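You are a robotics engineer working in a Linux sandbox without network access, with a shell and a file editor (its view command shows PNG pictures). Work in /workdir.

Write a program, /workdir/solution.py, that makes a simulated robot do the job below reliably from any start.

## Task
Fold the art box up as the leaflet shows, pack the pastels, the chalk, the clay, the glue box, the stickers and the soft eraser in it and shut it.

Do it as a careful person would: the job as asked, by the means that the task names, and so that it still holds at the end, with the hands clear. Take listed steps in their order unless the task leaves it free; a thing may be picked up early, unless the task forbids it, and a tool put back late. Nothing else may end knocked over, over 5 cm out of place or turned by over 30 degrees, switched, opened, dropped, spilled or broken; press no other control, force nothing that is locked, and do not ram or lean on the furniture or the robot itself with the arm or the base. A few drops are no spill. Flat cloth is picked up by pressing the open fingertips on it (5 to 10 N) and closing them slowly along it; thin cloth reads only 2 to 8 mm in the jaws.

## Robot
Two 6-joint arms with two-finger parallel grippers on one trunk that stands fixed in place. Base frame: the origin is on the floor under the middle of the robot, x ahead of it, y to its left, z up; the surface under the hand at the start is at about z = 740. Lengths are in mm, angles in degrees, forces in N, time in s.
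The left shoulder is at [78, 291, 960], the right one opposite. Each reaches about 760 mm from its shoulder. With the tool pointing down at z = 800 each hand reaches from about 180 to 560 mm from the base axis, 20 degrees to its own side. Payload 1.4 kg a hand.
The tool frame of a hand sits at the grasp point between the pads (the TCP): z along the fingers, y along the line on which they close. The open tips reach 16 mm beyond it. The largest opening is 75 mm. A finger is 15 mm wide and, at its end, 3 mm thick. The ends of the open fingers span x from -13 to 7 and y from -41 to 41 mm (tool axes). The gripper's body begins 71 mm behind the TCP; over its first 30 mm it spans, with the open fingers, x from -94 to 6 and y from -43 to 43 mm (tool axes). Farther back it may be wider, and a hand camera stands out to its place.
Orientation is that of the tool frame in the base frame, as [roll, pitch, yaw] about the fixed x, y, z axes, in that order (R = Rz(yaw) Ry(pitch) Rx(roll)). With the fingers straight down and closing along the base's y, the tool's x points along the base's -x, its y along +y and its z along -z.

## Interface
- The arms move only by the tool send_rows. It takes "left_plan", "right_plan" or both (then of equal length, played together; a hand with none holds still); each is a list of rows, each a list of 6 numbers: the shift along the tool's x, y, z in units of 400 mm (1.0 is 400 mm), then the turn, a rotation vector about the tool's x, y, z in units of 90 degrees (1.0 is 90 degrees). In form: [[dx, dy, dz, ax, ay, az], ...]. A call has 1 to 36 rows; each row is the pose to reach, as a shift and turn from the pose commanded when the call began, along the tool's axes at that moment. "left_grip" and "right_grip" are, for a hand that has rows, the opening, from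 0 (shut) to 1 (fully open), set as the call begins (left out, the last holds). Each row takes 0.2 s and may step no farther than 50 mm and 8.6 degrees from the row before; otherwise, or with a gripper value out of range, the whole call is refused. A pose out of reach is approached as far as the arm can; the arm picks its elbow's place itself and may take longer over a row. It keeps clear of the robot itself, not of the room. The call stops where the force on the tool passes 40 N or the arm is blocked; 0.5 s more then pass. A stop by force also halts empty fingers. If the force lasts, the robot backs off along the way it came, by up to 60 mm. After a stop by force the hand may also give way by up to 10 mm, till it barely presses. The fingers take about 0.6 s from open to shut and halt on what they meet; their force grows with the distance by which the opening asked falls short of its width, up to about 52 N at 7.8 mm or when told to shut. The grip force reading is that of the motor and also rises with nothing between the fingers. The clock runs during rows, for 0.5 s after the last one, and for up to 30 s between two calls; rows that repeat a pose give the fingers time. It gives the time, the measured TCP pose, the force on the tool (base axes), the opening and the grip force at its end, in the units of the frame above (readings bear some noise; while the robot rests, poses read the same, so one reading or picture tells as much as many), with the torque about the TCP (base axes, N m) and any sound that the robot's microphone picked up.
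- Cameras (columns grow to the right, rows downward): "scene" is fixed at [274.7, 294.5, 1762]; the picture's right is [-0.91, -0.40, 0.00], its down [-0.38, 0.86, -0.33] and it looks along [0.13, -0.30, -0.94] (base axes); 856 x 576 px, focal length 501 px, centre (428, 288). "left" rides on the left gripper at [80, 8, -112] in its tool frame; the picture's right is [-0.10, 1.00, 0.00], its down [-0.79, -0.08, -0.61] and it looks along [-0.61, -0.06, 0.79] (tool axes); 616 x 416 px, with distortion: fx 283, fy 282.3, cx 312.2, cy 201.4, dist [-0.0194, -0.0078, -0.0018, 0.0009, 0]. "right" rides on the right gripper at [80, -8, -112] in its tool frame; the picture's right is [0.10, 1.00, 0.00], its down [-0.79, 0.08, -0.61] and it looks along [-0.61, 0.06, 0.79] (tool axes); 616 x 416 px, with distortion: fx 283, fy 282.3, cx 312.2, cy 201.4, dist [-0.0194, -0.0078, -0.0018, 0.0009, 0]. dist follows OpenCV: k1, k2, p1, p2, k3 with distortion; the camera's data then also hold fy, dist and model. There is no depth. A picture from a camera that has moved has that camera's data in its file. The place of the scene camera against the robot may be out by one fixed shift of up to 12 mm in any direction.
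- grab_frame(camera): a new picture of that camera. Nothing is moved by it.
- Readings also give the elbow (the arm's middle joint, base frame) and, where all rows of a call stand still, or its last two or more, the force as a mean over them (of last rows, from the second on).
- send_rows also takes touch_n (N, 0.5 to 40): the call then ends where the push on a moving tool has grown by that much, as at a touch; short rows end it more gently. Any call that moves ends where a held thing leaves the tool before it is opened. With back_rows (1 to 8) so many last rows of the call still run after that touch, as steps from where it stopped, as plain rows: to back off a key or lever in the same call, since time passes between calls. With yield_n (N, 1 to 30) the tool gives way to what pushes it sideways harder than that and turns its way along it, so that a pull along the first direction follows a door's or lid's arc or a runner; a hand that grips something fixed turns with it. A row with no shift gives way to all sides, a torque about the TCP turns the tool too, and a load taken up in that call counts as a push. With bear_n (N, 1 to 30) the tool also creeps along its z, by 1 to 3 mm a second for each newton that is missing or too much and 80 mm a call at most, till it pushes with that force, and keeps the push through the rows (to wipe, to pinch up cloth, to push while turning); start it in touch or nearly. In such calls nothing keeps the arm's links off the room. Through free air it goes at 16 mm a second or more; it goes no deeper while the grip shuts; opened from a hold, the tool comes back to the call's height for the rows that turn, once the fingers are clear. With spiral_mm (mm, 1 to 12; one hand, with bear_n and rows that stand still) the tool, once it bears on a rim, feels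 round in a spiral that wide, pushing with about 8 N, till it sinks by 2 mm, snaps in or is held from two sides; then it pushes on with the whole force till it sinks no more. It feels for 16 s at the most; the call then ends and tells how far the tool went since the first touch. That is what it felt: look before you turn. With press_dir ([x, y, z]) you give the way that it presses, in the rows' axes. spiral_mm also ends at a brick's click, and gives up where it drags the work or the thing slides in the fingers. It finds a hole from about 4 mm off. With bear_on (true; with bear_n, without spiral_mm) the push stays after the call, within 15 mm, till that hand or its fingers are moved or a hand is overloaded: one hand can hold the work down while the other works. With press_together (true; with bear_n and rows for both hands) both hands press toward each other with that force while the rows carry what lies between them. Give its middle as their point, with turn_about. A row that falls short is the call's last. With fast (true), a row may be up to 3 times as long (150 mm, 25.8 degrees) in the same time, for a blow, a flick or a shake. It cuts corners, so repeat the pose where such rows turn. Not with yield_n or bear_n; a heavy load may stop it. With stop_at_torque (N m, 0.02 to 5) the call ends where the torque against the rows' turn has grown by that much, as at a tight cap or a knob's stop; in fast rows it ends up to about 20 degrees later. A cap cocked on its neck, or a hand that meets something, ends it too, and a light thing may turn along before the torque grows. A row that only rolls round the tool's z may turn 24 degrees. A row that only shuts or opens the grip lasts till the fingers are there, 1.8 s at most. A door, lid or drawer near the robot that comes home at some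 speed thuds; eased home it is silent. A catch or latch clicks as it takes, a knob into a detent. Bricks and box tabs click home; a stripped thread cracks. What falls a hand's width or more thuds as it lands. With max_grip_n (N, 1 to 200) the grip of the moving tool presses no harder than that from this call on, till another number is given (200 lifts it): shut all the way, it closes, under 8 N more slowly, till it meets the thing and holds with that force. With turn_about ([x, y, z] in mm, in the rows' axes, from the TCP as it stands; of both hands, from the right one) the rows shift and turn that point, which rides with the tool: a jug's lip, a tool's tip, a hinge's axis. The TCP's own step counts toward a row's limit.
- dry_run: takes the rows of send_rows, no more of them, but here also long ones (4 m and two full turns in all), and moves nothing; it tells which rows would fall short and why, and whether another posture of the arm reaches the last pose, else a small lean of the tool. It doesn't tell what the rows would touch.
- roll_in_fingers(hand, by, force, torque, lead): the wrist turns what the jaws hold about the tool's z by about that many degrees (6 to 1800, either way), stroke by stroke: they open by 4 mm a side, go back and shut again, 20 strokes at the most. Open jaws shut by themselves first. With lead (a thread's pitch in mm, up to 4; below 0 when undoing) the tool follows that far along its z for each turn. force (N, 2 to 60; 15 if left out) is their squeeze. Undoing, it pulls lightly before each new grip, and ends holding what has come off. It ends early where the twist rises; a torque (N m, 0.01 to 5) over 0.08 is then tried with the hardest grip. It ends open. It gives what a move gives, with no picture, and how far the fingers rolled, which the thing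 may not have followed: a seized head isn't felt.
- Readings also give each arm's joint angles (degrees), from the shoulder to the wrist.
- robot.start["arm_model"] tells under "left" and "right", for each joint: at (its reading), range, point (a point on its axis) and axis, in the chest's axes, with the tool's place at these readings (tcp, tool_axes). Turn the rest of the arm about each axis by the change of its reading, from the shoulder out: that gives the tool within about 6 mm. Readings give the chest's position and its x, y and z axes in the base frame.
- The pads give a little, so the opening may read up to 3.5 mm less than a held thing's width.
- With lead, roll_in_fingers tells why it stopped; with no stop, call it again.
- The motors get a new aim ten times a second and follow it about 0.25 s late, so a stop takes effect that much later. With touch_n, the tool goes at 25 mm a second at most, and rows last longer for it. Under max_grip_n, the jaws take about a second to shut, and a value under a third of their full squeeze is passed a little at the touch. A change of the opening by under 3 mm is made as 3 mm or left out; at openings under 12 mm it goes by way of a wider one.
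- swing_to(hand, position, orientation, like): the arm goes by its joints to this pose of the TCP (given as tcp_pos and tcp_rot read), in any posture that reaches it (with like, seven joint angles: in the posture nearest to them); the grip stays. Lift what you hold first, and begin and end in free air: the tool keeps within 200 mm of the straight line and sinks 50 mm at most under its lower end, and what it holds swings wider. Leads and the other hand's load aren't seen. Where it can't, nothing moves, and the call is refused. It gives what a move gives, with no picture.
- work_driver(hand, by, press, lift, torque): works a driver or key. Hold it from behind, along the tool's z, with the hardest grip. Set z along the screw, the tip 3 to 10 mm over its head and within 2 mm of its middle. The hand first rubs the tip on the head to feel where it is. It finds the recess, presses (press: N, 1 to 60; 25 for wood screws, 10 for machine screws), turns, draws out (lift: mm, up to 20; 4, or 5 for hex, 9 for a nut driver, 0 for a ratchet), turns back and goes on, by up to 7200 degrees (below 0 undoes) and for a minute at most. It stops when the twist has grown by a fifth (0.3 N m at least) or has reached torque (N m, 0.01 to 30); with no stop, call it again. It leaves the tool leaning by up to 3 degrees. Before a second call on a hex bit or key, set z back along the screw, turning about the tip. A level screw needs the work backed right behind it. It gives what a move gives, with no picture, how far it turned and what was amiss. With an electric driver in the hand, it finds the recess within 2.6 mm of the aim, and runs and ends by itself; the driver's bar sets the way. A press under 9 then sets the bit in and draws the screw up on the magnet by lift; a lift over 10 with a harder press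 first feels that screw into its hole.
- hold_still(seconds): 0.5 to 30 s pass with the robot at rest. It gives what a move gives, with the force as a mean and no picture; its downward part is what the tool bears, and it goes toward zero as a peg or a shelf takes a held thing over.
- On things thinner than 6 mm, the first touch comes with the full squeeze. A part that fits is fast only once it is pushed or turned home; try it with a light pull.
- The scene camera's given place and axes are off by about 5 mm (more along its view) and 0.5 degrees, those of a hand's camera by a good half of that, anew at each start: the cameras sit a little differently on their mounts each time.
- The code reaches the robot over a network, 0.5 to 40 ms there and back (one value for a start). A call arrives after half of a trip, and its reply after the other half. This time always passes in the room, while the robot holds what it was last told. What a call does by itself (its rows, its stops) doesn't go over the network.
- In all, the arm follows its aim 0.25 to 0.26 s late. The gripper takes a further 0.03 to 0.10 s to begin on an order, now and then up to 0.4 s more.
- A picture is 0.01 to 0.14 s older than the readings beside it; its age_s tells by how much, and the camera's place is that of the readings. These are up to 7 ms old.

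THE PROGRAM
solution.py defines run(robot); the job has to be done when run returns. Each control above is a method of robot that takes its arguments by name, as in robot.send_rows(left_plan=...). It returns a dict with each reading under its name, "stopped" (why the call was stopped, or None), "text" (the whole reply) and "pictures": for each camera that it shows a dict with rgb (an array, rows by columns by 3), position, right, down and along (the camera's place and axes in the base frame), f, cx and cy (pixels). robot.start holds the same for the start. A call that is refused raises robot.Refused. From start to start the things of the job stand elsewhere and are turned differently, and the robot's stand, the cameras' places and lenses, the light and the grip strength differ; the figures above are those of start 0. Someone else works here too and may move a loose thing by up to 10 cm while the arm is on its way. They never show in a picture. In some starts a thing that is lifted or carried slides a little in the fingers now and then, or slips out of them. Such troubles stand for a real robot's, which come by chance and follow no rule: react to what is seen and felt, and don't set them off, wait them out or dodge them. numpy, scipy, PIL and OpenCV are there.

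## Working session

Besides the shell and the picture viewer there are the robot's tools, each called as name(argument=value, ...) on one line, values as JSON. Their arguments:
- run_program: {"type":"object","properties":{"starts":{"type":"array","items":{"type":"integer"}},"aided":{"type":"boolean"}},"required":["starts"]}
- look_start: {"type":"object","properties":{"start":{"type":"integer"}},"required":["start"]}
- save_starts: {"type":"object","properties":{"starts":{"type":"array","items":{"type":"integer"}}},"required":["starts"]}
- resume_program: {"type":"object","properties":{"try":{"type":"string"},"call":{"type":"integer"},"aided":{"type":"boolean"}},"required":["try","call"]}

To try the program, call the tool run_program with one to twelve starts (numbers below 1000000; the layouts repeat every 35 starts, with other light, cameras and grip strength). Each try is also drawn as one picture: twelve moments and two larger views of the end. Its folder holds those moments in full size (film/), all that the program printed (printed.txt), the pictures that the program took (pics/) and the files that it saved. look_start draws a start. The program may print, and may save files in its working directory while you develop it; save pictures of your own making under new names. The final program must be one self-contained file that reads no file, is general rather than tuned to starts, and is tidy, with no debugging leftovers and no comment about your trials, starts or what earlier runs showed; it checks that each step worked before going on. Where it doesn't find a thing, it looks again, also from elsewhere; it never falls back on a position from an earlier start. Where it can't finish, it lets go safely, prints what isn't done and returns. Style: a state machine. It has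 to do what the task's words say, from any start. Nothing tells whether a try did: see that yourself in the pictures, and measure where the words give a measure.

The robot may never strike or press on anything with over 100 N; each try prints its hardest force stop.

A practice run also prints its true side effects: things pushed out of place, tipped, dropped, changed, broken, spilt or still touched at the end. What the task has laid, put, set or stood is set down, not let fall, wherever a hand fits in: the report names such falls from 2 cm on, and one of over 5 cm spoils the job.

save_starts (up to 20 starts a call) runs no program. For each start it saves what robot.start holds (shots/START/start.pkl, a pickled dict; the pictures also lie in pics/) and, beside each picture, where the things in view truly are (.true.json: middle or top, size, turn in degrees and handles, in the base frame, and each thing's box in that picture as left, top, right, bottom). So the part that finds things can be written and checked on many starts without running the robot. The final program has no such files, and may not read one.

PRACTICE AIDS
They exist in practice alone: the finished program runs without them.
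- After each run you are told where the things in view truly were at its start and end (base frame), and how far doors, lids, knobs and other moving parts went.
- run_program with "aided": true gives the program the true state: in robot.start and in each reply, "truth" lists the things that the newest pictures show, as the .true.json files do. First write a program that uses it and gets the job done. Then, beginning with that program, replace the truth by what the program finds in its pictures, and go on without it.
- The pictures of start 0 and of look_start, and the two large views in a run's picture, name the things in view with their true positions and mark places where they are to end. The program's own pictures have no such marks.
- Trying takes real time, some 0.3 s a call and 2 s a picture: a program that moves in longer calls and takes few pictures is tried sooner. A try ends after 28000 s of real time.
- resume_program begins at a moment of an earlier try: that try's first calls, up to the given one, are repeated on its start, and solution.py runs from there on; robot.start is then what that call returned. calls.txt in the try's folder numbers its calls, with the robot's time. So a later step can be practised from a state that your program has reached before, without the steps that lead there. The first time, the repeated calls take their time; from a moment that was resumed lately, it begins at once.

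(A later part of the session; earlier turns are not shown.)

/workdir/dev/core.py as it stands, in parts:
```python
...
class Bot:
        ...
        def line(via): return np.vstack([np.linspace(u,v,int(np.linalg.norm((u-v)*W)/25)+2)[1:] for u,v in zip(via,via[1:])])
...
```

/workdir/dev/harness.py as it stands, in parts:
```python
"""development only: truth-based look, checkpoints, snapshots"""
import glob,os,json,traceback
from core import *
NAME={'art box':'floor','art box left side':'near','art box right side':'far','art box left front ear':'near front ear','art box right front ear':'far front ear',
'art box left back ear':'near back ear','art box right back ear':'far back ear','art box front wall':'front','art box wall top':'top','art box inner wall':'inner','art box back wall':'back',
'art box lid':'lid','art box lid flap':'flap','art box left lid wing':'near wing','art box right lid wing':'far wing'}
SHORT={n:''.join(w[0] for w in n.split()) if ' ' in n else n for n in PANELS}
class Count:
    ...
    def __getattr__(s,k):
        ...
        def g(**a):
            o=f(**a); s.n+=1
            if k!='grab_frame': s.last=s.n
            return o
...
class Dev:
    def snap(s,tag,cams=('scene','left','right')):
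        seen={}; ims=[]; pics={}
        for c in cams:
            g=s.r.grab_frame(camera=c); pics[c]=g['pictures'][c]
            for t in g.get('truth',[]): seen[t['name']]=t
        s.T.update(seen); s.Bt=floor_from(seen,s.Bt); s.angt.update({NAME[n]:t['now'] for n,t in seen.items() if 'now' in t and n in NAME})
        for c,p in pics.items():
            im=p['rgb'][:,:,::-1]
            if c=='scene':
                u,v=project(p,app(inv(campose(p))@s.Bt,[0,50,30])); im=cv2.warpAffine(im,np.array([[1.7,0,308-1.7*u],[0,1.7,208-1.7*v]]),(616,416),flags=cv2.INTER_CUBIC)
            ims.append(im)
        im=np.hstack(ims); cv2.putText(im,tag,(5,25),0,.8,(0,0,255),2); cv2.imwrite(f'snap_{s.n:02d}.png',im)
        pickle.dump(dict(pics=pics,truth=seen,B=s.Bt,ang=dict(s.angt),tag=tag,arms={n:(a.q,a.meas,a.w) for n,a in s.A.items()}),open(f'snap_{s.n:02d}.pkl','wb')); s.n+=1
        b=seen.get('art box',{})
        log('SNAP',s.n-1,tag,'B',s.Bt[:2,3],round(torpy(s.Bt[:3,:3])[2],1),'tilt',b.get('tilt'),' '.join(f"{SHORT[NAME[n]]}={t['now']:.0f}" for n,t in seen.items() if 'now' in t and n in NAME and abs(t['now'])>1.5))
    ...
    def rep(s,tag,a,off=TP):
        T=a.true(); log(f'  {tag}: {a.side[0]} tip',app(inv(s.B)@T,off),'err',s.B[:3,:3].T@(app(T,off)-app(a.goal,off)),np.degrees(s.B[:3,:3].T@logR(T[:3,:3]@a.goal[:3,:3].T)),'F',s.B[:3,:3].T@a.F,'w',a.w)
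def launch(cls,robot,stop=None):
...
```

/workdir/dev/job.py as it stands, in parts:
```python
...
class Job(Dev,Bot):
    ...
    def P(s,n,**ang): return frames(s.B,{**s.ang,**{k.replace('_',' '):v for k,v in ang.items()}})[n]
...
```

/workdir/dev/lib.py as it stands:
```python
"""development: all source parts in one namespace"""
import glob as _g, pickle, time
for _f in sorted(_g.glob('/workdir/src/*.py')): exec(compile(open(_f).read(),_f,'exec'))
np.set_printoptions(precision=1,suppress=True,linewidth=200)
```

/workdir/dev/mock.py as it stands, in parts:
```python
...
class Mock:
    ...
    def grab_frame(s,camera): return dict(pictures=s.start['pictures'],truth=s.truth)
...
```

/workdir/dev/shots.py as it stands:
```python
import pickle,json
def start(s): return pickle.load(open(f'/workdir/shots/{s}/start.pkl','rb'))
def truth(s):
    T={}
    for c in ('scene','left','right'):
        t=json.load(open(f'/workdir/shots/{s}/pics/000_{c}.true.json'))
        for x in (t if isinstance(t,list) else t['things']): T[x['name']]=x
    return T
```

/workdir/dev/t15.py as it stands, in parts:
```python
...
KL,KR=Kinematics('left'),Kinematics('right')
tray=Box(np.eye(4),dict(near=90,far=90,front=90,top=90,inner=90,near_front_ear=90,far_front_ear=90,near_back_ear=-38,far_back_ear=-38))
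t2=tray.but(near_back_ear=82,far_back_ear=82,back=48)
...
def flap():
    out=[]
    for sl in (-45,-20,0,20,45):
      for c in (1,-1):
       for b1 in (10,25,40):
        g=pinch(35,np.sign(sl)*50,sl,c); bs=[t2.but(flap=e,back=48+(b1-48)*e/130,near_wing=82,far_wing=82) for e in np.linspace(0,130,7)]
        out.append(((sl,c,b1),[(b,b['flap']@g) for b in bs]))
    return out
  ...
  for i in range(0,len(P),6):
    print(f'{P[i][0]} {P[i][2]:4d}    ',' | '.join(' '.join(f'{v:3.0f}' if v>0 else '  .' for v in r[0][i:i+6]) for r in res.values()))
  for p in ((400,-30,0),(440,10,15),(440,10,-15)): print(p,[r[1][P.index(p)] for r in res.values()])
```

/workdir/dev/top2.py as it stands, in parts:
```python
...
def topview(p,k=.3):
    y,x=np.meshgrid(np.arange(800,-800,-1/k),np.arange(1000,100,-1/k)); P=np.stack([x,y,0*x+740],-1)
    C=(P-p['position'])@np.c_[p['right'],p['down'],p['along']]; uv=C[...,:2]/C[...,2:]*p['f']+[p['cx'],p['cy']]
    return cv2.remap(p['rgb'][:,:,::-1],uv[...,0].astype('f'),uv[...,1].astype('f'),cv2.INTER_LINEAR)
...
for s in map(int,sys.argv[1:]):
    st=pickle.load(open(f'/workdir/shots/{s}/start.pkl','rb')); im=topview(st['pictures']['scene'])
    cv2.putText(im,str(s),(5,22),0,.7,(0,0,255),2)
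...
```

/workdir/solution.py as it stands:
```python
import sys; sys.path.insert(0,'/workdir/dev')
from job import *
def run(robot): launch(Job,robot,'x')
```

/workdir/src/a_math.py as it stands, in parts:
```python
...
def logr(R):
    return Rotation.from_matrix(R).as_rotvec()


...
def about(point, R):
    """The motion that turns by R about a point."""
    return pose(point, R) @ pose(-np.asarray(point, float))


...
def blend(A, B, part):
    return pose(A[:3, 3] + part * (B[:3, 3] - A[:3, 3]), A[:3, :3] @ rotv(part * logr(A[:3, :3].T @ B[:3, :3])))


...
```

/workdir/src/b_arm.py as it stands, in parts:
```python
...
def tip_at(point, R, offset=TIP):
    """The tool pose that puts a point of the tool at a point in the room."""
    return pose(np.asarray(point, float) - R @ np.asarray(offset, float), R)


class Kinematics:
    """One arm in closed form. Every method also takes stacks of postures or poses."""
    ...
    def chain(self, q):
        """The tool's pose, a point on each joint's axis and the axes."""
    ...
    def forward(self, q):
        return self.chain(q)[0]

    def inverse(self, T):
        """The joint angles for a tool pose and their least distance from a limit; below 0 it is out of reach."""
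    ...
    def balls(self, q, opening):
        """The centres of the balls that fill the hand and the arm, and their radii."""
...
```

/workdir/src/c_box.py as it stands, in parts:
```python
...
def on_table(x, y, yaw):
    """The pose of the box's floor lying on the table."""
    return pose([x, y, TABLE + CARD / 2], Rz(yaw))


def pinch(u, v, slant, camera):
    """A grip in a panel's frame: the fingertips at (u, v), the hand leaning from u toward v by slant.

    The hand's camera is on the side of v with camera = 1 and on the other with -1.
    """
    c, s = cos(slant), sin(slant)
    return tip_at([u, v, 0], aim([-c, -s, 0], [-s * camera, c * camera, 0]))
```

```bash
cd /workdir; cat > src/f_body.py <<'E'


# ---------------------------------------------------------------- moving the arms

class Trouble(Exception):
    """A step cannot be done as things stand."""


class Step(namedtuple('Step', 'pose force point', defaults=((0, 0, 0), TIP))):
    """A pose of the tool, and the force with which a point of the tool is to push there."""

    def moved(self, T):
        return Step(T @ self.pose, T[:3, :3] @ np.asarray(self.force, float), self.point)


def steps(path, T=np.eye(4)):
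    """A pose, a step or a list of them as a list of steps, moved by T."""
    path = path if isinstance(path, list) else [path]
    return [(step if isinstance(step, Step) else Step(step)).moved(T) for step in path]


class Block(namedtuple('Block', 'pose size')):
    """A solid to keep clear of."""

    def room(self, centres, radii):
        beyond = np.abs(app(inv(self.pose), centres)) - np.asarray(self.size) / 2
        return np.linalg.norm(np.maximum(beyond, 0), axis=-1) + np.minimum(beyond.max(-1), 0) - radii


class Arm:
    """An arm's readings, and what its joints' readings and its camera's mount are off by."""

    def __init__(self, side):
        self.side, self.kin = side, Kinematics(side)
        self.offsets, self.mount = np.zeros(6), np.eye(4)
        self.command = self.goal = None
        self.load = None  # the pose in the tool frame and the size of what it carries

    def read(self, reply):
        self.q = np.array(reply[self.side + '_joint angles'], float)[JOINTS]
        turn = Rotation.from_euler('xyz', reply[self.side + '_tcp_rot'], degrees=True).as_matrix()
        self.reported = pose(reply[self.side + '_tcp_pos'], turn)
        self.force = np.array(reply.get(self.side + '_mean force', reply[self.side + '_wrist_force']), float)
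        self.opening = reply[self.side + '_grip_width']
        if self.command is None:
            self.command = self.goal = self.reported

    @property
    def pose(self):
        """Where the tool really is."""
        return self.kin.forward(self.q + self.offsets) @ inv(self.kin.forward(self.q)) @ self.reported

    def solve(self, poses):
        """The postures for these poses and how far they are from the joints' limits."""
        q, slack = self.kin.inverse(poses)
        read = q - self.offsets
        return q, np.minimum(slack, np.minimum(read - LIMITS[:, 0], LIMITS[:, 1] - read).min(-1))

    def command_for(self, step):
        """The pose to command: beyond the step's by as much as the soft joints give under its force."""
        q, slack = self.solve(step.pose)
        if slack < -2:
            raise Trouble(f'a pose is out of reach of the {self.side} arm')
        T, points, axes = self.kin.chain(q)
        torques = np.cross(axes, (app(T, step.point) - points) / 1000) @ np.asarray(step.force, float)
        return self.kin.forward(q - self.offsets + np.degrees(torques / STIFFNESS))


class Body:
    """Both arms, and what they have to keep clear of."""

    def __init__(self, robot):
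        self.robot = robot
        self.left, self.right = Arm('left'), Arm('right')
        self.box, self.blocks, self.heard = None, {}, ''
        self.note(robot.start)

    def note(self, reply):
        for arm in (self.left, self.right):
            arm.read(reply)
        self.heard += ' '.join(line for line in reply.get('text', '').split('\n') if line.startswith('heard'))
        return reply

    def other(self, arm):
        return self.right if arm is self.left else self.left

    def room(self, arm, q, opening, box=None, other=None, touching=False, skip=()):
        """The least room round the arm in each posture; with touching, the fingers may meet the box and the table."""
        centres, radii = arm.kin.balls(q, opening)
        if arm.load is not None:
            T = arm.kin.forward(q) @ arm.load.pose
            length, width, height = arm.load.size
            spots = np.array([(x * (length - height) / 2, y * (width - height) / 2, 0)
                              for x in (-1, -0.33, 0.33, 1) for y in (-1, 1)])
            held = spots @ np.swapaxes(T[..., :3, :3], -1, -2) + T[..., None, :3, 3]
            centres, radii = np.concatenate([centres, held], -2), np.r_[radii, np.full(len(spots), height * 0.6)]
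        partner = self.other(arm)
        others, other_radii = partner.kin.balls(partner.q + partner.offsets if other is None else other, partner.opening)
        squares = (centres ** 2).sum(-1)[..., None] + (others ** 2).sum(-1) - 2 * centres @ others.T
        room = (np.sqrt(np.maximum(squares, 0)) - other_radii).min(-1) - radii - 8
        room = np.minimum(room, Block(pose(TRUNK.mean(0)), TRUNK[1] - TRUNK[0]).room(centres, radii))
        for name, block in self.blocks.items():
            if name not in skip:
                room = np.minimum(room, block.room(centres, radii))
        first = FINGER_BALLS if touching else 0
        centres, radii = centres[..., first:, :], radii[first:]
        rest = centres[..., 2] - radii - TABLE
        if (box or self.box) is not None:
            rest = np.minimum(rest, (box or self.box).room(centres, radii, skip))
        return np.minimum(room.min(-1), rest.min(-1))

    def margin(self, arm, poses, opening, box=None, other=None, touching=True, skip=()):
        """For each pose the least of the joints' slack and the room round the arm; below 0 it will not do."""
        q, margin = arm.solve(np.asarray(poses))
        reached = margin > 0
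        if reached.any():
            room = self.room(arm, q[reached], opening, box, other, touching, skip)
            margin[reached] = np.minimum(margin[reached], room)
        return margin

    def route(self, arm, goal, opening):
        """Postures that lead to the goal through free air, and by how much they keep clear."""
        first = arm.kin.inverse(arm.command)[0] + arm.offsets
        last, slack = arm.solve(goal)
        if slack < -2:
            raise Trouble(f'a pose is out of reach of the {arm.side} arm')
        levers = np.array([8, 8, 6, 4, 3.5, 2.5])  # about how many mm the hand moves for a degree of each joint
        ends = self.room(arm, np.array([first, last]), opening)
        random = np.random.default_rng(0)

        def raised(q, height, back=0):
            lifted, slack = arm.solve(up(arm.kin.forward(q) @ pose([0, 0, -back]), height))
            return lifted if slack > 0 else q

        best = None
        for attempt in range(120):
            if attempt < 3:
                stops = [first, raised(first, 55 * attempt), raised(last, 55 * attempt), last]
            else:
                middle = (first + last) / 2 + random.normal([-8, -10, 0, 0, 0, 0], [18, 14, 18, 20, 20, 20])
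                stops = [first, raised(first, *random.uniform(0, 80, 2)), np.clip(middle, *(LIMITS + [5, -5]).T),
                         raised(last, *random.uniform(0, 80, 2)), last]
            way = np.vstack([np.linspace(a, b, int(np.linalg.norm((a - b) * levers) / 25) + 2)[1:]
                             for a, b in zip(stops, stops[1:]) if b is last or np.abs(a - b).max() > 0.01])
            wanted = np.minimum(ends[0] + 0.1 * np.linalg.norm((way - first) * levers, axis=1),
                                ends[1] + 0.1 * np.linalg.norm((way - last) * levers, axis=1))
            spare = (self.room(arm, way, opening) - np.minimum(wanted - 3, 20)).min()
            if best is None or spare > best[1]:
                best = way, spare
            if spare >= 0:
                break
        return best

    def travel(self, arm, goal, opening=None):
        """Goes to a pose through free air."""
        way, spare = self.route(arm, goal, max(arm.opening, opening or 0))
        if spare < -22:
            raise Trouble(f'there is no free way for the {arm.side} arm')
        arm.goal = goal
        commands = list(arm.kin.forward(way[(len(way) - 1) % 2::2] - arm.offsets))
        self.play({arm: commands}, {} if opening is None else {arm: opening}, stride=49, turn=8.4)

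    def go(self, paths, openings=(), **options):
        """Moves one arm or both along straight lines through their steps."""
        paths = {arm: steps(path) for arm, path in paths.items()}
        commands = {arm: [arm.command_for(step) for step in path] for arm, path in paths.items()}
        for arm, path in paths.items():
            arm.goal = path[-1].pose
        self.play(commands, dict(openings), **options)

    def grip(self, arm, opening, wait=3, **options):
        self.play({arm: [arm.command]}, {arm: opening}, wait=wait, **options)

    def play(self, commands, openings, stride=25, turn=8, wait=0, **options):
        """Sends the commanded poses as rows; wait rows more repeat the last."""
        rows = {arm: [arm.command] for arm in commands}
        for k in range(max(map(len, commands.values()))):
            legs = {arm: (rows[arm][-1], path[min(k, len(path) - 1)]) for arm, path in commands.items()}
            count = max(1, math.ceil(max((gap(*leg) / [stride, turn]).max() for leg in legs.values())))
            for arm, leg in legs.items():
                rows[arm] += [blend(*leg, (i + 1) / count) for i in range(count)]
        rows = {arm: path + path[-1:] * wait for arm, path in rows.items()}
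        for begin in range(0, len(rows[next(iter(rows))]) - 1, 36):
            call = dict(options)
            for arm, path in rows.items():
                shifts = [inv(path[begin]) @ row for row in path[begin + 1:begin + 37]]
                call[arm.side + '_plan'] = [np.r_[T[:3, 3] / 400, logr(T[:3, :3]) / (np.pi / 2)].tolist() for T in shifts]
                if arm in openings:
                    call[arm.side + '_grip'] = float(np.clip(openings[arm] / 75, 0, 1))
            stopped = self.note(self.robot.send_rows(**call))['stopped']
            for arm, path in rows.items():
                part = path[begin:begin + 37]
                arm.command = part[-1]
                if stopped:
                    passed = [blend(a, b, f) for a, b in zip(part, part[1:]) for f in np.linspace(0, 1, 11)]
                    arm.command = min(passed, key=lambda T: gap(T, arm.reported) @ [1, 2])
            if stopped:
                raise Trouble(f'the arm was stopped: {stopped}')
E
cat > src/h_moves.py <<'E'


# ---------------------------------------------------------------- the hands' paths, in the box's frame

def placed(box):
    """The same box in its own frame."""
    return box.but(np.eye(4))


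def press_path(x, y, lean, force):
    """The fingertips come down on the card and hold it on the table."""
    T = tip_at([x, y, CARD / 2], aim([*lean, -1], [0, 1, 0]))
    return [Step(up(T, 70)), Step(up(T, 8)), Step(T), Step(T, (0, 0, -force))]


HOOK_OPENING = 40
# lift of the card, lean, roll and heading of the hand, push along the card and across it, advance under the card
HOOK_SIDE = ((4, 8, -4, 8, 4.5, 0.5, 0), (4, 8, 25, 8, 4.5, 0.5, 0), (7, 18, 25, -3, 4.5, 0.7, 0),
             (15, 22, 25, -3, 4, 1, 3), (22, 35, 28, 0, 2, 1.5, 10), (25, 42, 28, 0, 0, 1.5, 28))
HOOK_FRONT = ((7, 8, -4, 8, 7, 1.5, 0), (7, 8, 25, 8, 7, 1.5, 0), (11, 18, 25, -3, 7, 2, 0), (22, 25, 20, -3, 5, 3, 5),
              (40, 30, 10, 0, 2, 3, 14), (65, 20, 0, 0, 0, 3, 18), (92, 0, 0, 0, 0, 3, 20))


def hook_path(edge, reach, stages, hand):
    """One fingertip comes down beside an edge that lies on the table, bears on it, lifts it and slips under it.

    The frame edge lies on the table with x into the card, which turns about a crease that is reach away.
    """
    corner = (-7.3, hand * HOOK_OPENING / 2, TIP[2])

    def at(lift, lean, roll, heading, push, across, advance, height=0):
        R = Rz(-heading * hand) @ Ry(-lean) @ Rx(roll * hand) @ aim(DOWN, [0, -hand, 0])
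        radius = reach - advance
        T = tip_at([reach - radius * cos(lift), 0, radius * sin(lift) + height], R, corner)
        return Step(T, Ry(lift) @ [push, 0, across], corner).moved(edge)

    flat = (0, 8, -4, 8)
    return [at(*flat, 0, 0, -10, 70), at(*flat, 0, 0, -8, 10), at(*flat, 0, 0, -8), at(*flat, 0, -3, -8),
            at(*flat, 0, -3, 0), at(*flat, stages[0][4], -3, 0)] + [at(*stage) for stage in stages]


def side_hook_path(along):
    return hook_path(pose([-154.3, along, -CARD / 2]), 255.8, HOOK_SIDE, 1)


def front_hook_path():
    return hook_path(pose([0, -196.6, -CARD / 2], Rz(90)), 110, HOOK_FRONT, -1)


def side_push_paths(box, side):
    """One finger raises a side by its edge, then pushes it far over so that it springs back upright."""
    box, out = placed(box), 1 if side == 'far' else -1
    start, opening = box.angles[side], 40

    def turned(angle):
        return (box.but(**{side: angle})[side] @ pinch(0, 0, -28 * out, -out))[:3, :3]

    finger = opening / 2 * np.sign(turned(90)[0, 1] * out)

    def by_edge(angle, turn, height, clear=0, force=0):
        R, edge = turned(turn), app(box.but(**{side: angle})[side], [52.8, -20 * out, 0])
        point = (-3, finger, TIP[2] + (edge[2] + CARD / 2 - height) / R[2, 2])
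        return Step(tip_at(edge + [clear * out, 0, 0], R, point), (-force * sin(turn) * out, 0, force * cos(turn)), point)

    def by_face(angle, force=0, u=42, n=-CARD / 2):
        face, point = box.but(**{side: angle})[side], (5, finger, TIP[2])
        return Step(tip_at(app(face, [u, -15 * out, n]), turned(90), point), face[:3, 2] * force, point)

    if start < 40:
        begin = by_edge(start, 80, 6, 10)
        way = [Step(up(begin.pose, 70)), begin, by_edge(start, 80, 5, 0, 2), by_edge(35, 80, 10, 0, 6),
               by_edge(50, 80, 17, 0, 8), by_edge(70, 85, 24, 0, 7), by_edge(88, 90, 32, 0, 6), by_face(100, 6, 34),
               by_face(112, 6, 34), by_face(95, 2, 34), by_edge(75, 90, 34), by_edge(58, 90, 34, 6)]
        start = 58
    else:
        begin = by_edge(start, 90, 34, 12)
        way = [Step(up(begin.pose, 45)), begin]
    way += [by_edge(min(start, 80), 90, 36), by_edge(80, 90, 42, 0, 1.5)]
    way += [by_face(*stage) for stage in ((92, 2.5), (105, 4), (120, 5.5), (135, 6.5), (145, 11), (155, 17), (165, 21))]
    back = [by_face(*stage) for stage in ((150, 8), (135, 3), (120, 2), (105, 1), (92, 0))]
    return way, back + [by_face(84, n=-5), Step(up(by_face(84, n=-8).pose, 45))]


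FRONT_GRIP = aim(DOWN, [-1, 0, 0])


def roll_paths(box):
    """The inner finger rolls the inner wall over the ears; each path comes with the opening of the jaws."""
    box = placed(box)

    def at(front, roll, lean, opening, force=0, u=40, shift=(0, 0, 0)):
        wall, point = box.but(front=front, top=roll / 2, inner=roll / 2)['inner'], (-3, opening / 2 + 1.5, TIP[2])
        return Step(tip_at(app(wall, [u, 0, -3]) + shift, Rx(lean) @ FRONT_GRIP, point), wall[:3, 2] * force, point)

    start = box.angles['front']
    way = [at(start, 0, 30, 60, shift=(0, -32, 40)), at(start, 0, 30, 60, shift=(0, -30, -4)), at(start, 0, 30, 60)]
    way += [at(front, 0, 30, 60, force) for front, force in ((60, 1.5), (75, 2), (90, 3)) if front > start]
    way += [at(90, roll, lean, 60, 7) for roll, lean in ((15, 30), (30, 28), (45, 26), (60, 22), (75, 18), (90, 14), (105, 8))]
    return [(way, 60)] + [([at(90, roll, lean, w, 7)], w) for roll, lean, w in ((120, 0, 56), (135, -8, 50), (150, -14, 42))]


def clamp_step(lean, y=-83.2, force=5):
    """The jaws over the doubled front wall, leaning about its top."""
    point = (0, 0, TIP[2] - 38)
    return Step(tip_at([0, y, 53], Rx(lean) @ FRONT_GRIP, point), (0, 0, -force), point)
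E
cat > src/j_job.py <<'E'


# ---------------------------------------------------------------- the job

class Job(Body):
    first = 'hook_side'

    def follow(self, arm, path, opening=None, **options):
        """Moves through steps that are given in the box's frame."""
        self.go({arm: steps(path, self.box.floor)}, {} if opening is None else {arm: opening}, **options)

    def approach(self, arm, path, opening):
        self.travel(arm, self.box.floor @ steps(path)[0].pose, opening)

    def hold_down(self, path, opening):
        self.approach(self.left, path, opening)
        self.follow(self.left, path[1], wait=1)
        self.follow(self.left, path[2:], stride=5, wait=1)

    def lift_off(self, arm, height=60, opening=None):
        self.go({arm: [up(arm.pose, 5), up(arm.pose, height)]}, {} if opening is None else {arm: opening})

    def hook(self, path):
        self.approach(self.right, path, HOOK_OPENING)
        self.follow(self.right, path[1], wait=1)
        self.follow(self.right, path[2:4], stride=5, wait=1)
        self.follow(self.right, path[4:6], stride=5, wait=1)
        self.follow(self.right, path[6:], stride=8, turn=5)

    def hook_side(self):
        left, right = self.left, self.right
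        self.look('start')
        self.travel(right, pose([300, -300, 900], aim(DOWN, [-1, 0, 0])))
        self.hold_down(press_path(126, 65, (0.33, -0.7), 18), 0)
        self.hook(side_hook_path(-15))
        self.go({right: right.pose @ pose([0, 18, 0])}, {right: 0}, stride=5, wait=4)
        grip = inv(self.box.floor) @ right.pose
        self.follow(right, [about([101.5, 0, 0], Ry(turn)) @ grip for turn in (7, 14, 21, 29)], wait=1)
        self.follow(right, [about([101.5, 0, 0], Ry(turn)) @ grip for turn in (21, 14, 9)])
        self.lift_off(left, 30)
        self.go({left: pose([-60, 120, 130]) @ left.pose})
        return 'carry_blank'

    def carry_blank(self):
        right, work = self.right, on_table(400, -72, -10)

        def at(floor, angle, height):
            return up(self.box.but(floor, near=angle)['near'] @ pinch(24, 15, 28, 1), height)

        self.go({right: at(self.box.floor, 75, 45)})
        self.go({right: [at(work, 90, 30), at(work, 90, -2)]}, wait=1)
        self.go({right: [at(work, angle, -3) for angle in (100, 110, 120)]}, wait=1)
        self.go({right: [at(work, angle, -1) for angle in (105, 90, 75, 64)]}, wait=1)
        self.grip(right, 30, 4)
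        self.box = self.box.but(work, near=62, far=20)
        self.go({right: right.goal @ pose([0, 0, -50])})
        self.travel(right, work @ tip_at([60, -120, 120], aim([0, 0.3, -1], [0, -1, 0])))
        self.look('carried', 'near', 'far')
        self.hold_down(press_path(0, 78, (0.2, -0.7), 20), 60)
        return 'raise_sides'

    def raise_sides(self):
        for side in ('far', 'near'):
            way, back = side_push_paths(self.box, side)
            self.approach(self.right, way, 40)
            self.follow(self.right, way[1], wait=1)
            self.follow(self.right, way[2:], stride=8, wait=2)
            self.follow(self.right, back, stride=8)
            self.box = self.box.but(**{side: 89, side + '_front_ear': -38, side + '_back_ear': -38})
            self.look('side', side, side + '_front_ear', side + '_back_ear')
        return 'front_ears'

    def plan_fold(self, arm, panel, grips, courses, hold=None, opening=40, back=45):
        """The best of some grips on a panel and some courses of the box, each a list of its states with a worth.

        With hold, the other hand holds the box at that pose in its frame and moves it along.
        """
        grips, best, holder = np.array(grips), (-99, None, None, -99), self.other(arm)
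        for worth, course in sorted(courses, key=lambda c: -c[0]):
            if worth + 15 < best[0]:
                break
            poses = np.array([box[panel] @ grips for box in course])
            margins = arm.solve(poses)[1].min(0)
            others = [None] * len(course)
            if hold is not None:
                others, slack = holder.solve(np.array([box.floor @ hold for box in course]))
                margins = np.minimum(margins, slack.min())
            if margins.max() < 2 or min(margins.max(), 15) + worth <= best[0]:
                continue
            for back_by in (0, back):
                entry = poses[0] @ pose([0, 0, -back_by])
                margins = np.minimum(margins, self.margin(arm, entry, opening, course[0], others[0]))
            for box, row, other in zip(course, poses, others):
                if margins.max() > 2:
                    margins = np.minimum(margins, self.margin(arm, row, 3, box, other))
            k = margins.argmax()
            if margins[k] > 2 and min(margins[k], 15) + worth > best[0]:
                best = min(margins[k], 15) + worth, grips[k], course, margins[k]
        if best[1] is None:
            raise Trouble(f'no hand can fold the {panel}')
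        return best[1:3]

    def fold(self, arm, panel, grip, course, rest, hold=None, opening=40, back=45):
        """Grips a panel, takes the box through its course and back to where the crease is at rest, and lets go."""
        holder = self.other(arm)

        def both(states):
            paths = {arm: [box[panel] @ grip for box in states]}
            return {**paths, holder: [box.floor @ hold for box in states]} if hold is not None else paths

        entry = self.box[panel] @ grip
        self.travel(arm, entry @ pose([0, 0, -back]), opening)
        self.go({arm: entry}, wait=1)
        self.go(both(course[:1]), {arm: 0}, wait=3)
        self.rep('grip', arm)
        self.go(both(course[1:]), wait=1)
        self.rep('bent', arm); self.snap('bent', ('left', 'right'))
        self.go(both(rest), wait=1)
        self.box = rest[-1]
        self.grip(arm, 25, 3)
        self.go({arm: arm.goal @ pose([0, 0, -back])})

    def twist_ear(self, arm, ear, hold=None):
        up_side = 1 if self.box[ear][2, 1] > 0 else -1
        grips = [pinch(43, 7 * up_side, slant * up_side, camera) for slant in (78, 90, 105) for camera in (1, -1)]
        for _ in range(3):
            now = self.box.angles[ear]
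            courses = [((end - 158) / 2 - lead / 4, [self.box.but(**{ear: a}) for a in np.linspace(now + lead, end, 12)])
                       for lead in (0, 10) for end in (158, 148, 135, 120, 100, 85, 70) if end > 2 * now + 10 and end > now + 40]
            grip, course = self.plan_fold(arm, ear, grips, courses)
            end = course[-1].angles[ear]
            self.log('ear', ear, course[0].angles[ear], end)
            self.fold(arm, ear, grip, course, [self.box.but(**{ear: a}) for a in np.linspace(end, end / 2 + 5, 6)])
            if end > 130:
                break
        self.look('ear', ear)

    def front_ears(self):
        for side in ('far', 'near'):
            self.twist_ear(self.right, side + '_front_ear')
        return 'raise_front'

    def raise_front(self):
        path = front_hook_path()
        self.hook(path)
        self.follow(self.right, [pose(shift) @ path[-1].pose for shift in ([0, -25, 0], [0, -50, 40])], stride=10)
        self.box = self.box.but(front=44)
        self.look('front', 'front')
        return 'roll_front'

    def roll_front(self):
        right, paths = self.right, roll_paths(self.box)
        self.approach(right, paths[0][0], 60)
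        self.follow(right, paths[0][0][1])
        self.follow(right, paths[0][0][2:], stride=10)
        for path, opening in paths[1:]:
            self.follow(right, path, opening, stride=8)
        self.heard = ''
        self.follow(right, [clamp_step(-13, -78), clamp_step(-6, -80)], 0, turn=2, wait=2)
        self.rep('shut', right); self.snap('shut', ('left',))
        for _ in range(5):
            for lean in (4, -7) if right.opening > 13 else (-14, -2):
                self.follow(right, clamp_step(lean), turn=3, wait=1)
                self.rep('rock', right); self.snap('rock', ('left',))
            if 'click' in self.heard:
                break
        self.follow(right, clamp_step(0, force=0), turn=3)
        self.box = self.box.but(front=90, top=85, inner=95, near=90, far=90, near_front_ear=90, far_front_ear=90)
        self.grip(right, 30)
        self.follow(right, up(clamp_step(0).pose, 70))
        R = Rz(45) @ FRONT_GRIP
        self.follow(right, [tip_at([0, -82.5, 85], R), tip_at([0, -82.5, 66], R)], 0, wait=1)
        self.follow(right, Step(tip_at([0, -82.5, 55], R), (0, 0, -18)), stride=6, wait=2)
        self.rep('seat', right)
        self.lift_off(right, 30)
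        self.look('rolled', 'front', 'top', 'inner')
        return 'take_tray'
E
cat > dev/harness2.py <<'E'
"""development only: truth-based look, checkpoints, snapshots"""
from lib import *
import glob,os,json,traceback
CAL25={'left':[0.24,0.26,0.29,-0.64,1.06,-2.56],'right':[0.29,-0.18,0.8,-1.46,0.75,2.89]}
LOG=[None]
def log(*a):
    if LOG[0] is None: LOG[0]=open('log.txt','w')
    print(*a,file=LOG[0],flush=True)
NAME={'art box':'floor','art box left side':'near','art box right side':'far','art box left front ear':'near_front_ear','art box right front ear':'far_front_ear',
'art box left back ear':'near_back_ear','art box right back ear':'far_back_ear','art box front wall':'front','art box wall top':'top','art box inner wall':'inner','art box back wall':'back',
'art box lid':'lid','art box lid flap':'flap','art box left lid wing':'near_wing','art box right lid wing':'far_wing'}
SHORT={n:''.join(w[0] for w in n.split('_')) if '_' in n else n for n in PANELS}
class Count:
    def __init__(s,r,n): s.r=r; s.n=n; s.last=n; s.start=r.start; s.Refused=r.Refused
    def __getattr__(s,k):
        f=getattr(s.r,k)
        def g(**a):
            o=f(**a); s.n+=1
            if k!='grab_frame': s.last=s.n
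            return o
        return g
def floor_from(T,prev):
    b=T.get('art box')
    if not b: return prev
    B=on_table(*b['centre'][:2],b['yaw']); P=[((0,0),b['centre'][:2])]
    if b['tilt']>2: return None
    for n,t in T.items():
        k=NAME.get(n)
        if k in('near','far','front','back'): P.append((PANELS[k].hinge,t['pivot'][:2]))
        if k=='lid' and 'art box back wall' in T: P.append(((0,86.6+53.1*cos(T['art box back wall']['now'])),t['pivot'][:2]))
        if k=='flap' and 'art box back wall' in T and 'art box lid' in T:
            a=T['art box back wall']['now']; P.append(((0,86.6+53.1*cos(a)+163.1*cos(a+T['art box lid']['now'])),t['pivot'][:2]))
    if len(P)<3: return B
    a=np.array([complex(*p[0]) for p in P]); c=np.array([complex(*p[1]) for p in P]); z=np.sum((c-c.mean())*np.conj(a-a.mean())); z/=abs(z); o=c.mean()-z*a.mean()
    return on_table(o.real,o.imag,np.degrees(np.angle(z)))
class Dev:
    log=staticmethod(log); mock=False
    def note(s,r):
        super().note(r); s.t=r['time_s']
        extra=[l for l in r.get('text','').split('\n') if l and not l.startswith(('left','right','chest','time_s'))]
        if extra: log('   >>',extra)
        return r
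    def go(s,paths,openings=(),**k):
        for a,p in paths.items():
            m=s.margin(a,[x.pose for x in steps(p)],dict(openings).get(a,a.opening),skip=PANELS).min()
            if m<3: log('  CLOSE',a.side,round(m),app(inv(s.box.floor)@steps(p)[-1].pose,TIP))
        return super().go(paths,openings,**k)
    def route(s,a,g,w):
        r=super().route(a,g,w)
        if r[1]<0: log('  route',a.side,round(r[1]))
        return r
    def snap(s,tag,cams=('scene','left','right')):
        if s.mock: return {}
        seen={}; ims=[]; pics={}
        for c in cams:
            g=s.robot.grab_frame(camera=c); pics[c]=g['pictures'][c]
            for t in g.get('truth',[]): seen[t['name']]=t
        s.T.update(seen); Bt=floor_from(seen,None)
        for c,p in pics.items():
            im=p['rgb'][:,:,::-1]
            if c=='scene':
                C=(app(s.box.floor,[0,50,30])-p['position'])@np.c_[p['right'],p['down'],p['along']]; u,v=C[:2]/C[2]*p['f']+[p['cx'],p['cy']]; k=1.1*C[2]/p['f']
                im=cv2.warpAffine(im,np.array([[k,0,308-k*u],[0,k,208-k*v]]),(616,416),flags=cv2.INTER_CUBIC)
            ims.append(im)
        im=np.hstack(ims); cv2.putText(im,tag,(5,25),0,.8,(0,0,255),2); cv2.imwrite(f'snap_{s.n:02d}.png',im)
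        ang={NAME[n]:t['now'] for n,t in seen.items() if 'now' in t and n in NAME}
        pickle.dump(dict(pics=pics,truth=seen,B=Bt,ang=ang,box=(s.box.floor,s.box.angles),tag=tag,arms={a.side:(a.q,a.reported,a.opening,a.offsets,a.mount) for a in (s.left,s.right)}),open(f'snap_{s.n:02d}.pkl','wb')); s.n+=1
        b=seen.get('art box',{})
        log('SNAP',s.n-1,tag,'B',b.get('centre'),b.get('yaw'),'tilt',b.get('tilt'),' '.join(f"{SHORT[n]}={v:.0f}" for n,v in ang.items() if abs(v)>1.5 and abs(v-90)>1.2 or abs(v-s.box.angles[n])>3))
        return dict(floor=Bt,**ang)
    def look(s,tag='',*names): s.box=s.box.but(**s.snap(tag))
    def rep(s,tag,a,off=TIP):
        T=a.pose; B=s.box.floor; log(f'  {tag}: {a.side[0]} tip',app(inv(B)@T,off),'err',B[:3,:3].T@(app(T,off)-app(a.goal,off)),np.degrees(B[:3,:3].T@logr(T[:3,:3]@a.goal[:3,:3].T)),'F',B[:3,:3].T@a.force,'w',a.opening)
class DevJob(Dev,Job): pass
def launch(robot,stop=None,cls=DevJob):
    t=robot.start.get('time_s',0); ck=None; mock=type(robot).__name__=='Mock'
    if t>0:
        best=min(glob.glob('/workdir/runs/*/k2_*.pkl'),key=lambda f:(round(abs(float(f.split('_')[-1][:-4])-t),1),-os.path.getmtime(f)))
        ck=pickle.load(open(best,'rb')); log('resume',best,t)
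    if ck is None:
        j=cls(Count(robot,0)); j.T={t['name']:t for t in robot.start.get('truth',[])}; j.box=Box(floor_from(j.T,None)); state=j.first
        for a in (j.left,j.right): a.offsets=np.array(CAL25[a.side])
    else:
        j=cls.__new__(cls); j.__dict__.update(ck['d']); j.robot=Count(robot,ck['n']); state=ck['state']
    j.n=0; j.mock=mock; robot_job[0]=j
    try:
        while state and state!=stop:
            t0=time.process_time(); state=getattr(j,state)()
            if not mock: pickle.dump(dict(d={k:v for k,v in j.__dict__.items() if k!='robot'},n=j.robot.last,state=state),open(f'k2_{state}_{j.t:.2f}.pkl','wb'))
            log(f'== {state} at call {j.robot.last}, {j.t:.0f} s, cpu {time.process_time()-t0:.1f}')
    except Exception:
        log(''.join(traceback.format_exc().splitlines(True)[3:]))
        if mock: raise
robot_job=[None]
E
cat > dev/mk2.py <<'E'
"""mk2.py [stop] [from] [run]: offline reach check, then write the dev stub"""
import sys,os,glob,pickle,traceback
stop=sys.argv[1] if len(sys.argv)>1 and sys.argv[1]!='-' else None
open('/workdir/solution.py','w').write(f"import sys; sys.path.insert(0,'/workdir/dev')\nfrom harness2 import *\ndef run(robot): launch(robot,{stop!r})\n")
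from harness2 import *
import shots
class Mock:
    Refused=Exception
    def __init__(s,n): s.start=dict(shots.start(n)); s.start['truth']=list(shots.truth(n).values()); s.t=0; s.w={}
    def send_rows(s,**k):
        r=dict(stopped=None,text='heard: click')
        for n in ('left','right'):
            if n+'_grip' in k: s.w[n]=max(k[n+'_grip']*75,2)
        s.t+=.2*len(k.get('left_plan') or k['right_plan'])+.5; r['time_s']=s.t; return r
class MockJob(DevJob):
    def note(s,r):
        if 'left_tcp_pos' in r: return super().note(r)
        for a in (s.left,s.right): a.q=a.kin.inverse(a.goal)[0]-a.offsets; a.reported=a.kin.forward(a.q); a.opening=m.w.get(a.side,a.opening)
        s.t=r['time_s']; s.heard+='click'; return r
m=Mock(25); os.makedirs('/tmp/mock',exist_ok=True); os.chdir('/tmp/mock')
if len(sys.argv)>2:
    f=max(glob.glob(f'/workdir/runs/{sys.argv[3] if len(sys.argv)>3 else ""}*/k2_{sys.argv[2]}_*.pkl'),key=os.path.getmtime); ck=pickle.load(open(f,'rb')); os.utime(f)
    print('resume',f.split('/')[3],'call',ck['n']); m.start['time_s']=ck['d']['t']
try: launch(m,stop,MockJob); print(''.join(l for l in open('log.txt') if not l.startswith('  ') or any(k in l for k in ('CLOSE','route'))),'mock ok')
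except Exception: print(open('log.txt').read()[-1200:])
E
python3 dev/mk2.py take_tray
```

```text
== carry_blank at call 14, 40 s, cpu 0.1
== raise_sides at call 24, 62 s, cpu 0.1
  CLOSE right 1 [ 41.3 -10.6  14.6]
== front_ears at call 33, 103 s, cpu 0.1
ear far_front_ear -38.0 158.0
ear near_front_ear -38.0 70.0
ear near_front_ear 40.0 158.0
== raise_front at call 54, 154 s, cpu 0.2
== roll_front at call 60, 170 s, cpu 0.0
== take_tray at call 75, 196 s, cpu 0.1
 mock ok
```

```bash
cd /workdir; cat >> src/j_job.py <<'E'

    def present(self, x, y, yaw, tilt=0, lift=10):
        """Slides the box by its front wall, its back raised off the table."""
        def tilted(floor, angle):
            return floor @ about([0, -88, -CARD / 2], Rx(angle))

        there = on_table(x, y, yaw)
        self.go({self.right: [tilted(floor, angle) @ self.hold for floor, angle in
                              ((self.place, lift), (there, lift), (there, tilt))]}, turn=5, wait=1)
        self.place, self.box = there, self.box.but(tilted(there, tilt))

    def take_tray(self):
        left, right = self.left, self.right
        self.hold = tip_at([0, -83.2, 18], FRONT_GRIP)
        self.approach(right, up(self.hold, 55), 36)
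        self.follow(right, self.hold, wait=1)
        self.grip(right, 0)
        self.place = self.box.floor
        self.lift_off(left, 90)
        self.present(430, -30, 15, 12, 12)
        self.look('tray', 'back')
        return 'back_ears'

    def back_ears(self):
        for side in ('far', 'near'):
            self.twist_ear(self.left, side + '_back_ear')
        return 'raise_lid'

    def raise_lid(self):
        box = self.box
        grips = [pinch(33, v, slant, camera) for v, slant in ((-50, -40), (0, -20), (0, 0), (0, 20), (50, 40)) for camera in (1, -1)]
        courses = [(-abs(flap) / 10, [box.but(blend(box.floor, self.place, min(1, 2 * part)), back=box.angles['back'] * (1 - part) + 92 * part, flap=flap * part)
                                      for part in np.linspace(0, 1, 12)]) for flap in (0, -10, 10)]
        grip, course = self.plan_fold(self.left, 'flap', grips, courses, self.hold, 50)
        rest = [course[-1].but(back=angle, flap=0) for angle in np.linspace(90, 47, 6)]
        self.fold(self.left, 'flap', grip, course, rest, self.hold, 50)
        self.look('raised', 'back', 'lid', 'flap')
        return 'fold_wings'

    def fold_wings(self):
        self.present(440, -70, 33, 0, 4)
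        self.look('turned', 'back', 'lid', 'flap')
        for side, way in (('far', 1), ('near', -1)):
            wing, box = side + '_wing', self.box
            grips = [pinch(36, 48 * way, slant * way, way) for slant in (45, 52, 60)]
            courses = [(-abs(first - box.angles['back']) / 10 - abs(last - first) / 10,
                        [box] + [box.but(back=first + (last - first) * part, **{wing: 156 * part}) for part in np.linspace(0, 1, 14)])
                       for first in (box.angles['back'], 35, 60) for last in (35, 47, 60, 75)]
            grip, course = self.plan_fold(self.left, wing, grips, courses, None, 40)
            self.log(wing, course[1].angles['back'], course[-1].angles['back'], grip[:3, 2])
            last = course[-1].angles['back']
            rest = [box.but(back=last + (47 - last) * part, **{wing: 156 - 72 * part}) for part in np.linspace(0, 1, 7)]
            self.fold(self.left, wing, grip, course, rest)
            self.look('wing', wing, 'back')
        return 'fold_flap'

    def fold_flap(self):
        self.present(430, -80, 0, 0, 4)
        self.look('turned', 'back', 'lid', 'flap')
        box = self.box
        grips = [pinch(35, v, slant, camera) for v, slant in ((-50, -40), (0, -20), (0, 0), (0, 20), (50, 40)) for camera in (1, -1)]
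        courses = [((end - 150) / 3 + last / 10, [box.but(back=box.angles['back'] * (1 - part) + last * part, flap=end * part) for part in np.linspace(0, 1, 14)])
                   for end in (150, 140, 130, 120) for last in (10, 20, 35)]
        grip, course = self.plan_fold(self.left, 'flap', grips, courses, None, 50)
        end, last = course[-1].angles['flap'], course[-1].angles['back']
        self.log('flap', end, last, grip[:3, 2])
        rest = [box.but(back=last + (45 - last) * part, flap=end - (end / 2 - 6) * part) for part in np.linspace(0, 1, 7)]
        self.fold(self.left, 'flap', grip, course, rest, None, 50)
        self.look('flap', 'flap', 'back')
        return 'shut_lid'
E
python3 dev/mk2.py shut_lid
```

```text
   33.9] err [-0. -0.  0.] [-0.  0.  0.] F [-0.5 -0.2 -0.3] w 2
  bent: r tip [-86.  -43.3  33.7] err [ 0.  0. -0.] [ 0. -0. -0.] F [-0.5 -0.2 -0.3] w 2
== raise_front at call 54, 154 s, cpu 0.2
== roll_front at call 60, 170 s, cpu 0.0
  shut: r tip [ -0.  -84.   15.2] err [0. 0. 0.] [ 0. -0. -0.] F [-0.5 -0.2 -0.3] w 2
  rock: r tip [ -0.  -92.4  16.1] err [0. 0. 0.] [-0.  0.  0.] F [-0.5 -0.2 -0.3] w 2
  rock: r tip [  0.  -84.5  15. ] err [0. 0. 0.] [ 0. -0.  0.] F [-0.5 -0.2 -0.3] w 2
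  seat: r tip [  0.  -82.5  55. ] err [-0.  0. -0.] [ 0. -0.  0.] F [-0.5 -0.2 -0.3] w 2
== take_tray at call 75, 196 s, cpu 0.0
== back_ears at call 80, 206 s, cpu 0.0
                                  ~~~~~~~~~~~~~~~~^^
  File "/workdir/src/j_job.py", line 203, in back_ears
    self.twist_ear(self.left, side + '_back_ear')
    ~~~~~~~~~~~~~~^^^^^^^^^^^^^^^^^^^^^^^^^^^^^^^
  File "/workdir/src/j_job.py", line 130, in twist_ear
    grip, course = self.plan_fold(arm, ear, grips, courses)
                   ~~~~~~~~~~~~~~^^^^^^^^^^^^^^^^^^^^^^^^^^
  File "/workdir/src/j_job.py", line 100, in plan_fold
    raise Trouble(f'no hand can fold the {panel}')
lib.Trouble: no hand can fold the far_back_ear
```

```bash
cd /workdir/dev; cat > t16.py <<'E'
import sys; sys.argv=['x','back_ears']
exec(open('mk2.py').read().replace("open('/workdir/solution.py','w').write","str"))
j=robot_job[0]; L,R=j.left,j.right
def ear(floor,ear,a0,a1):
    b=j.box.but(floor); u=1 if b[ear][2,1]>0 else -1
    grips=np.array([pinch(43,7*u,sl*u,c) for sl in (78,90,105,115) for c in (1,-1)]); m=np.full(len(grips),99.)
    o,s=R.solve(floor@j.hold)
    m=np.minimum(m,j.margin(L,b.but(**{ear:a0})[ear]@grips@pose([0,0,-45]),40,b,o))
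    for a in np.linspace(a0,a1,8):
        bb=b.but(**{ear:a}); m=np.minimum(m,j.margin(L,bb[ear]@grips,3,bb,o))
    return min(m.max(),s)
for tilt in (0,8):
  for x in (400,440):
    for yaw in (-15,0,15,30):
        row=[]
        for f in (lambda F:ear(F,'far_back_ear',-38,135),lambda F:min(ear(F,'far_back_ear',-38,70),ear(F,'far_back_ear',40,150)),lambda F:min(ear(F,'near_back_ear',-38,70),ear(F,'near_back_ear',40,150))):
            row.append(' '.join(f'{v:3.0f}' if v>0 else '  .' for v in [f(on_table(x,y,yaw)@about([0,-88,0],Rx(tilt))) for y in (-110,-70,-30,10,50,90)]))
        print(tilt,x,f'{yaw:4d}',' | '.join(row))
E
python3 t16.py | tail -16
```

```text
0 400  -15   .   .   .   2   .   . |   .   .   .   1   .   . |   .   .   .   .   .   5
0 400    0   .   .   7  15  11   6 |   .   .   2   2   2   2 |  12  15  11   6   0   .
0 400   15   2  13  23  26  18   7 |   1   2   2   2   2   4 |   .   .   2   8  14   7
0 400   30   4   8  12  17   7   . |   .   .   .   5   7   . |   .   .   .   .   .   .
0 440  -15   .   .   .   .   .   . |   .   .   .   .   .   . |   .   .   .   .   .   4
0 440    0   .   .   .   .   5   3 |   .   .   .   .   2   2 |   8  10   5   1   .   .
0 440   15   .   .   5  12   2   . |   .   .   2   2   2   . |   .   3   7  12   2   .
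0 440   30   2  10  10   1   .   . |   .   .   .   1   .   . |   .   .   .   .   .   .
8 400  -15   .   .   .   .   2   . |   .   .   .   .   0   . |   .   .   .   .   .   .
8 400    0   .   .   .   2  11  10 |   .   .   .   2   2   2 |  11  12   8   9   4   .
8 400   15   .   .   3  10  15  14 |   .   .   1   2   2   2 |   .   .   .   3   9  13
8 400   30   .   3  10  15   8   . |   .   .   .   .   2   . |   .   .   .   .   .   .
8 440  -15   .   .   .   .   .   . |   .   .   .   .   .   . |   .   .   .   .   .   .
8 440    0   .   .   .   .   .   1 |   .   .   .   .   .   0 |  11   7   3   4   .   .
8 440   15   .   .   .   .   4   . |   .   .   .   .   2   . |   .   .   4   8   7   .
8 440   30   .   .   .   .   .   . |   .   .   .   .   .   . |   .   .   .   .   .   .
```

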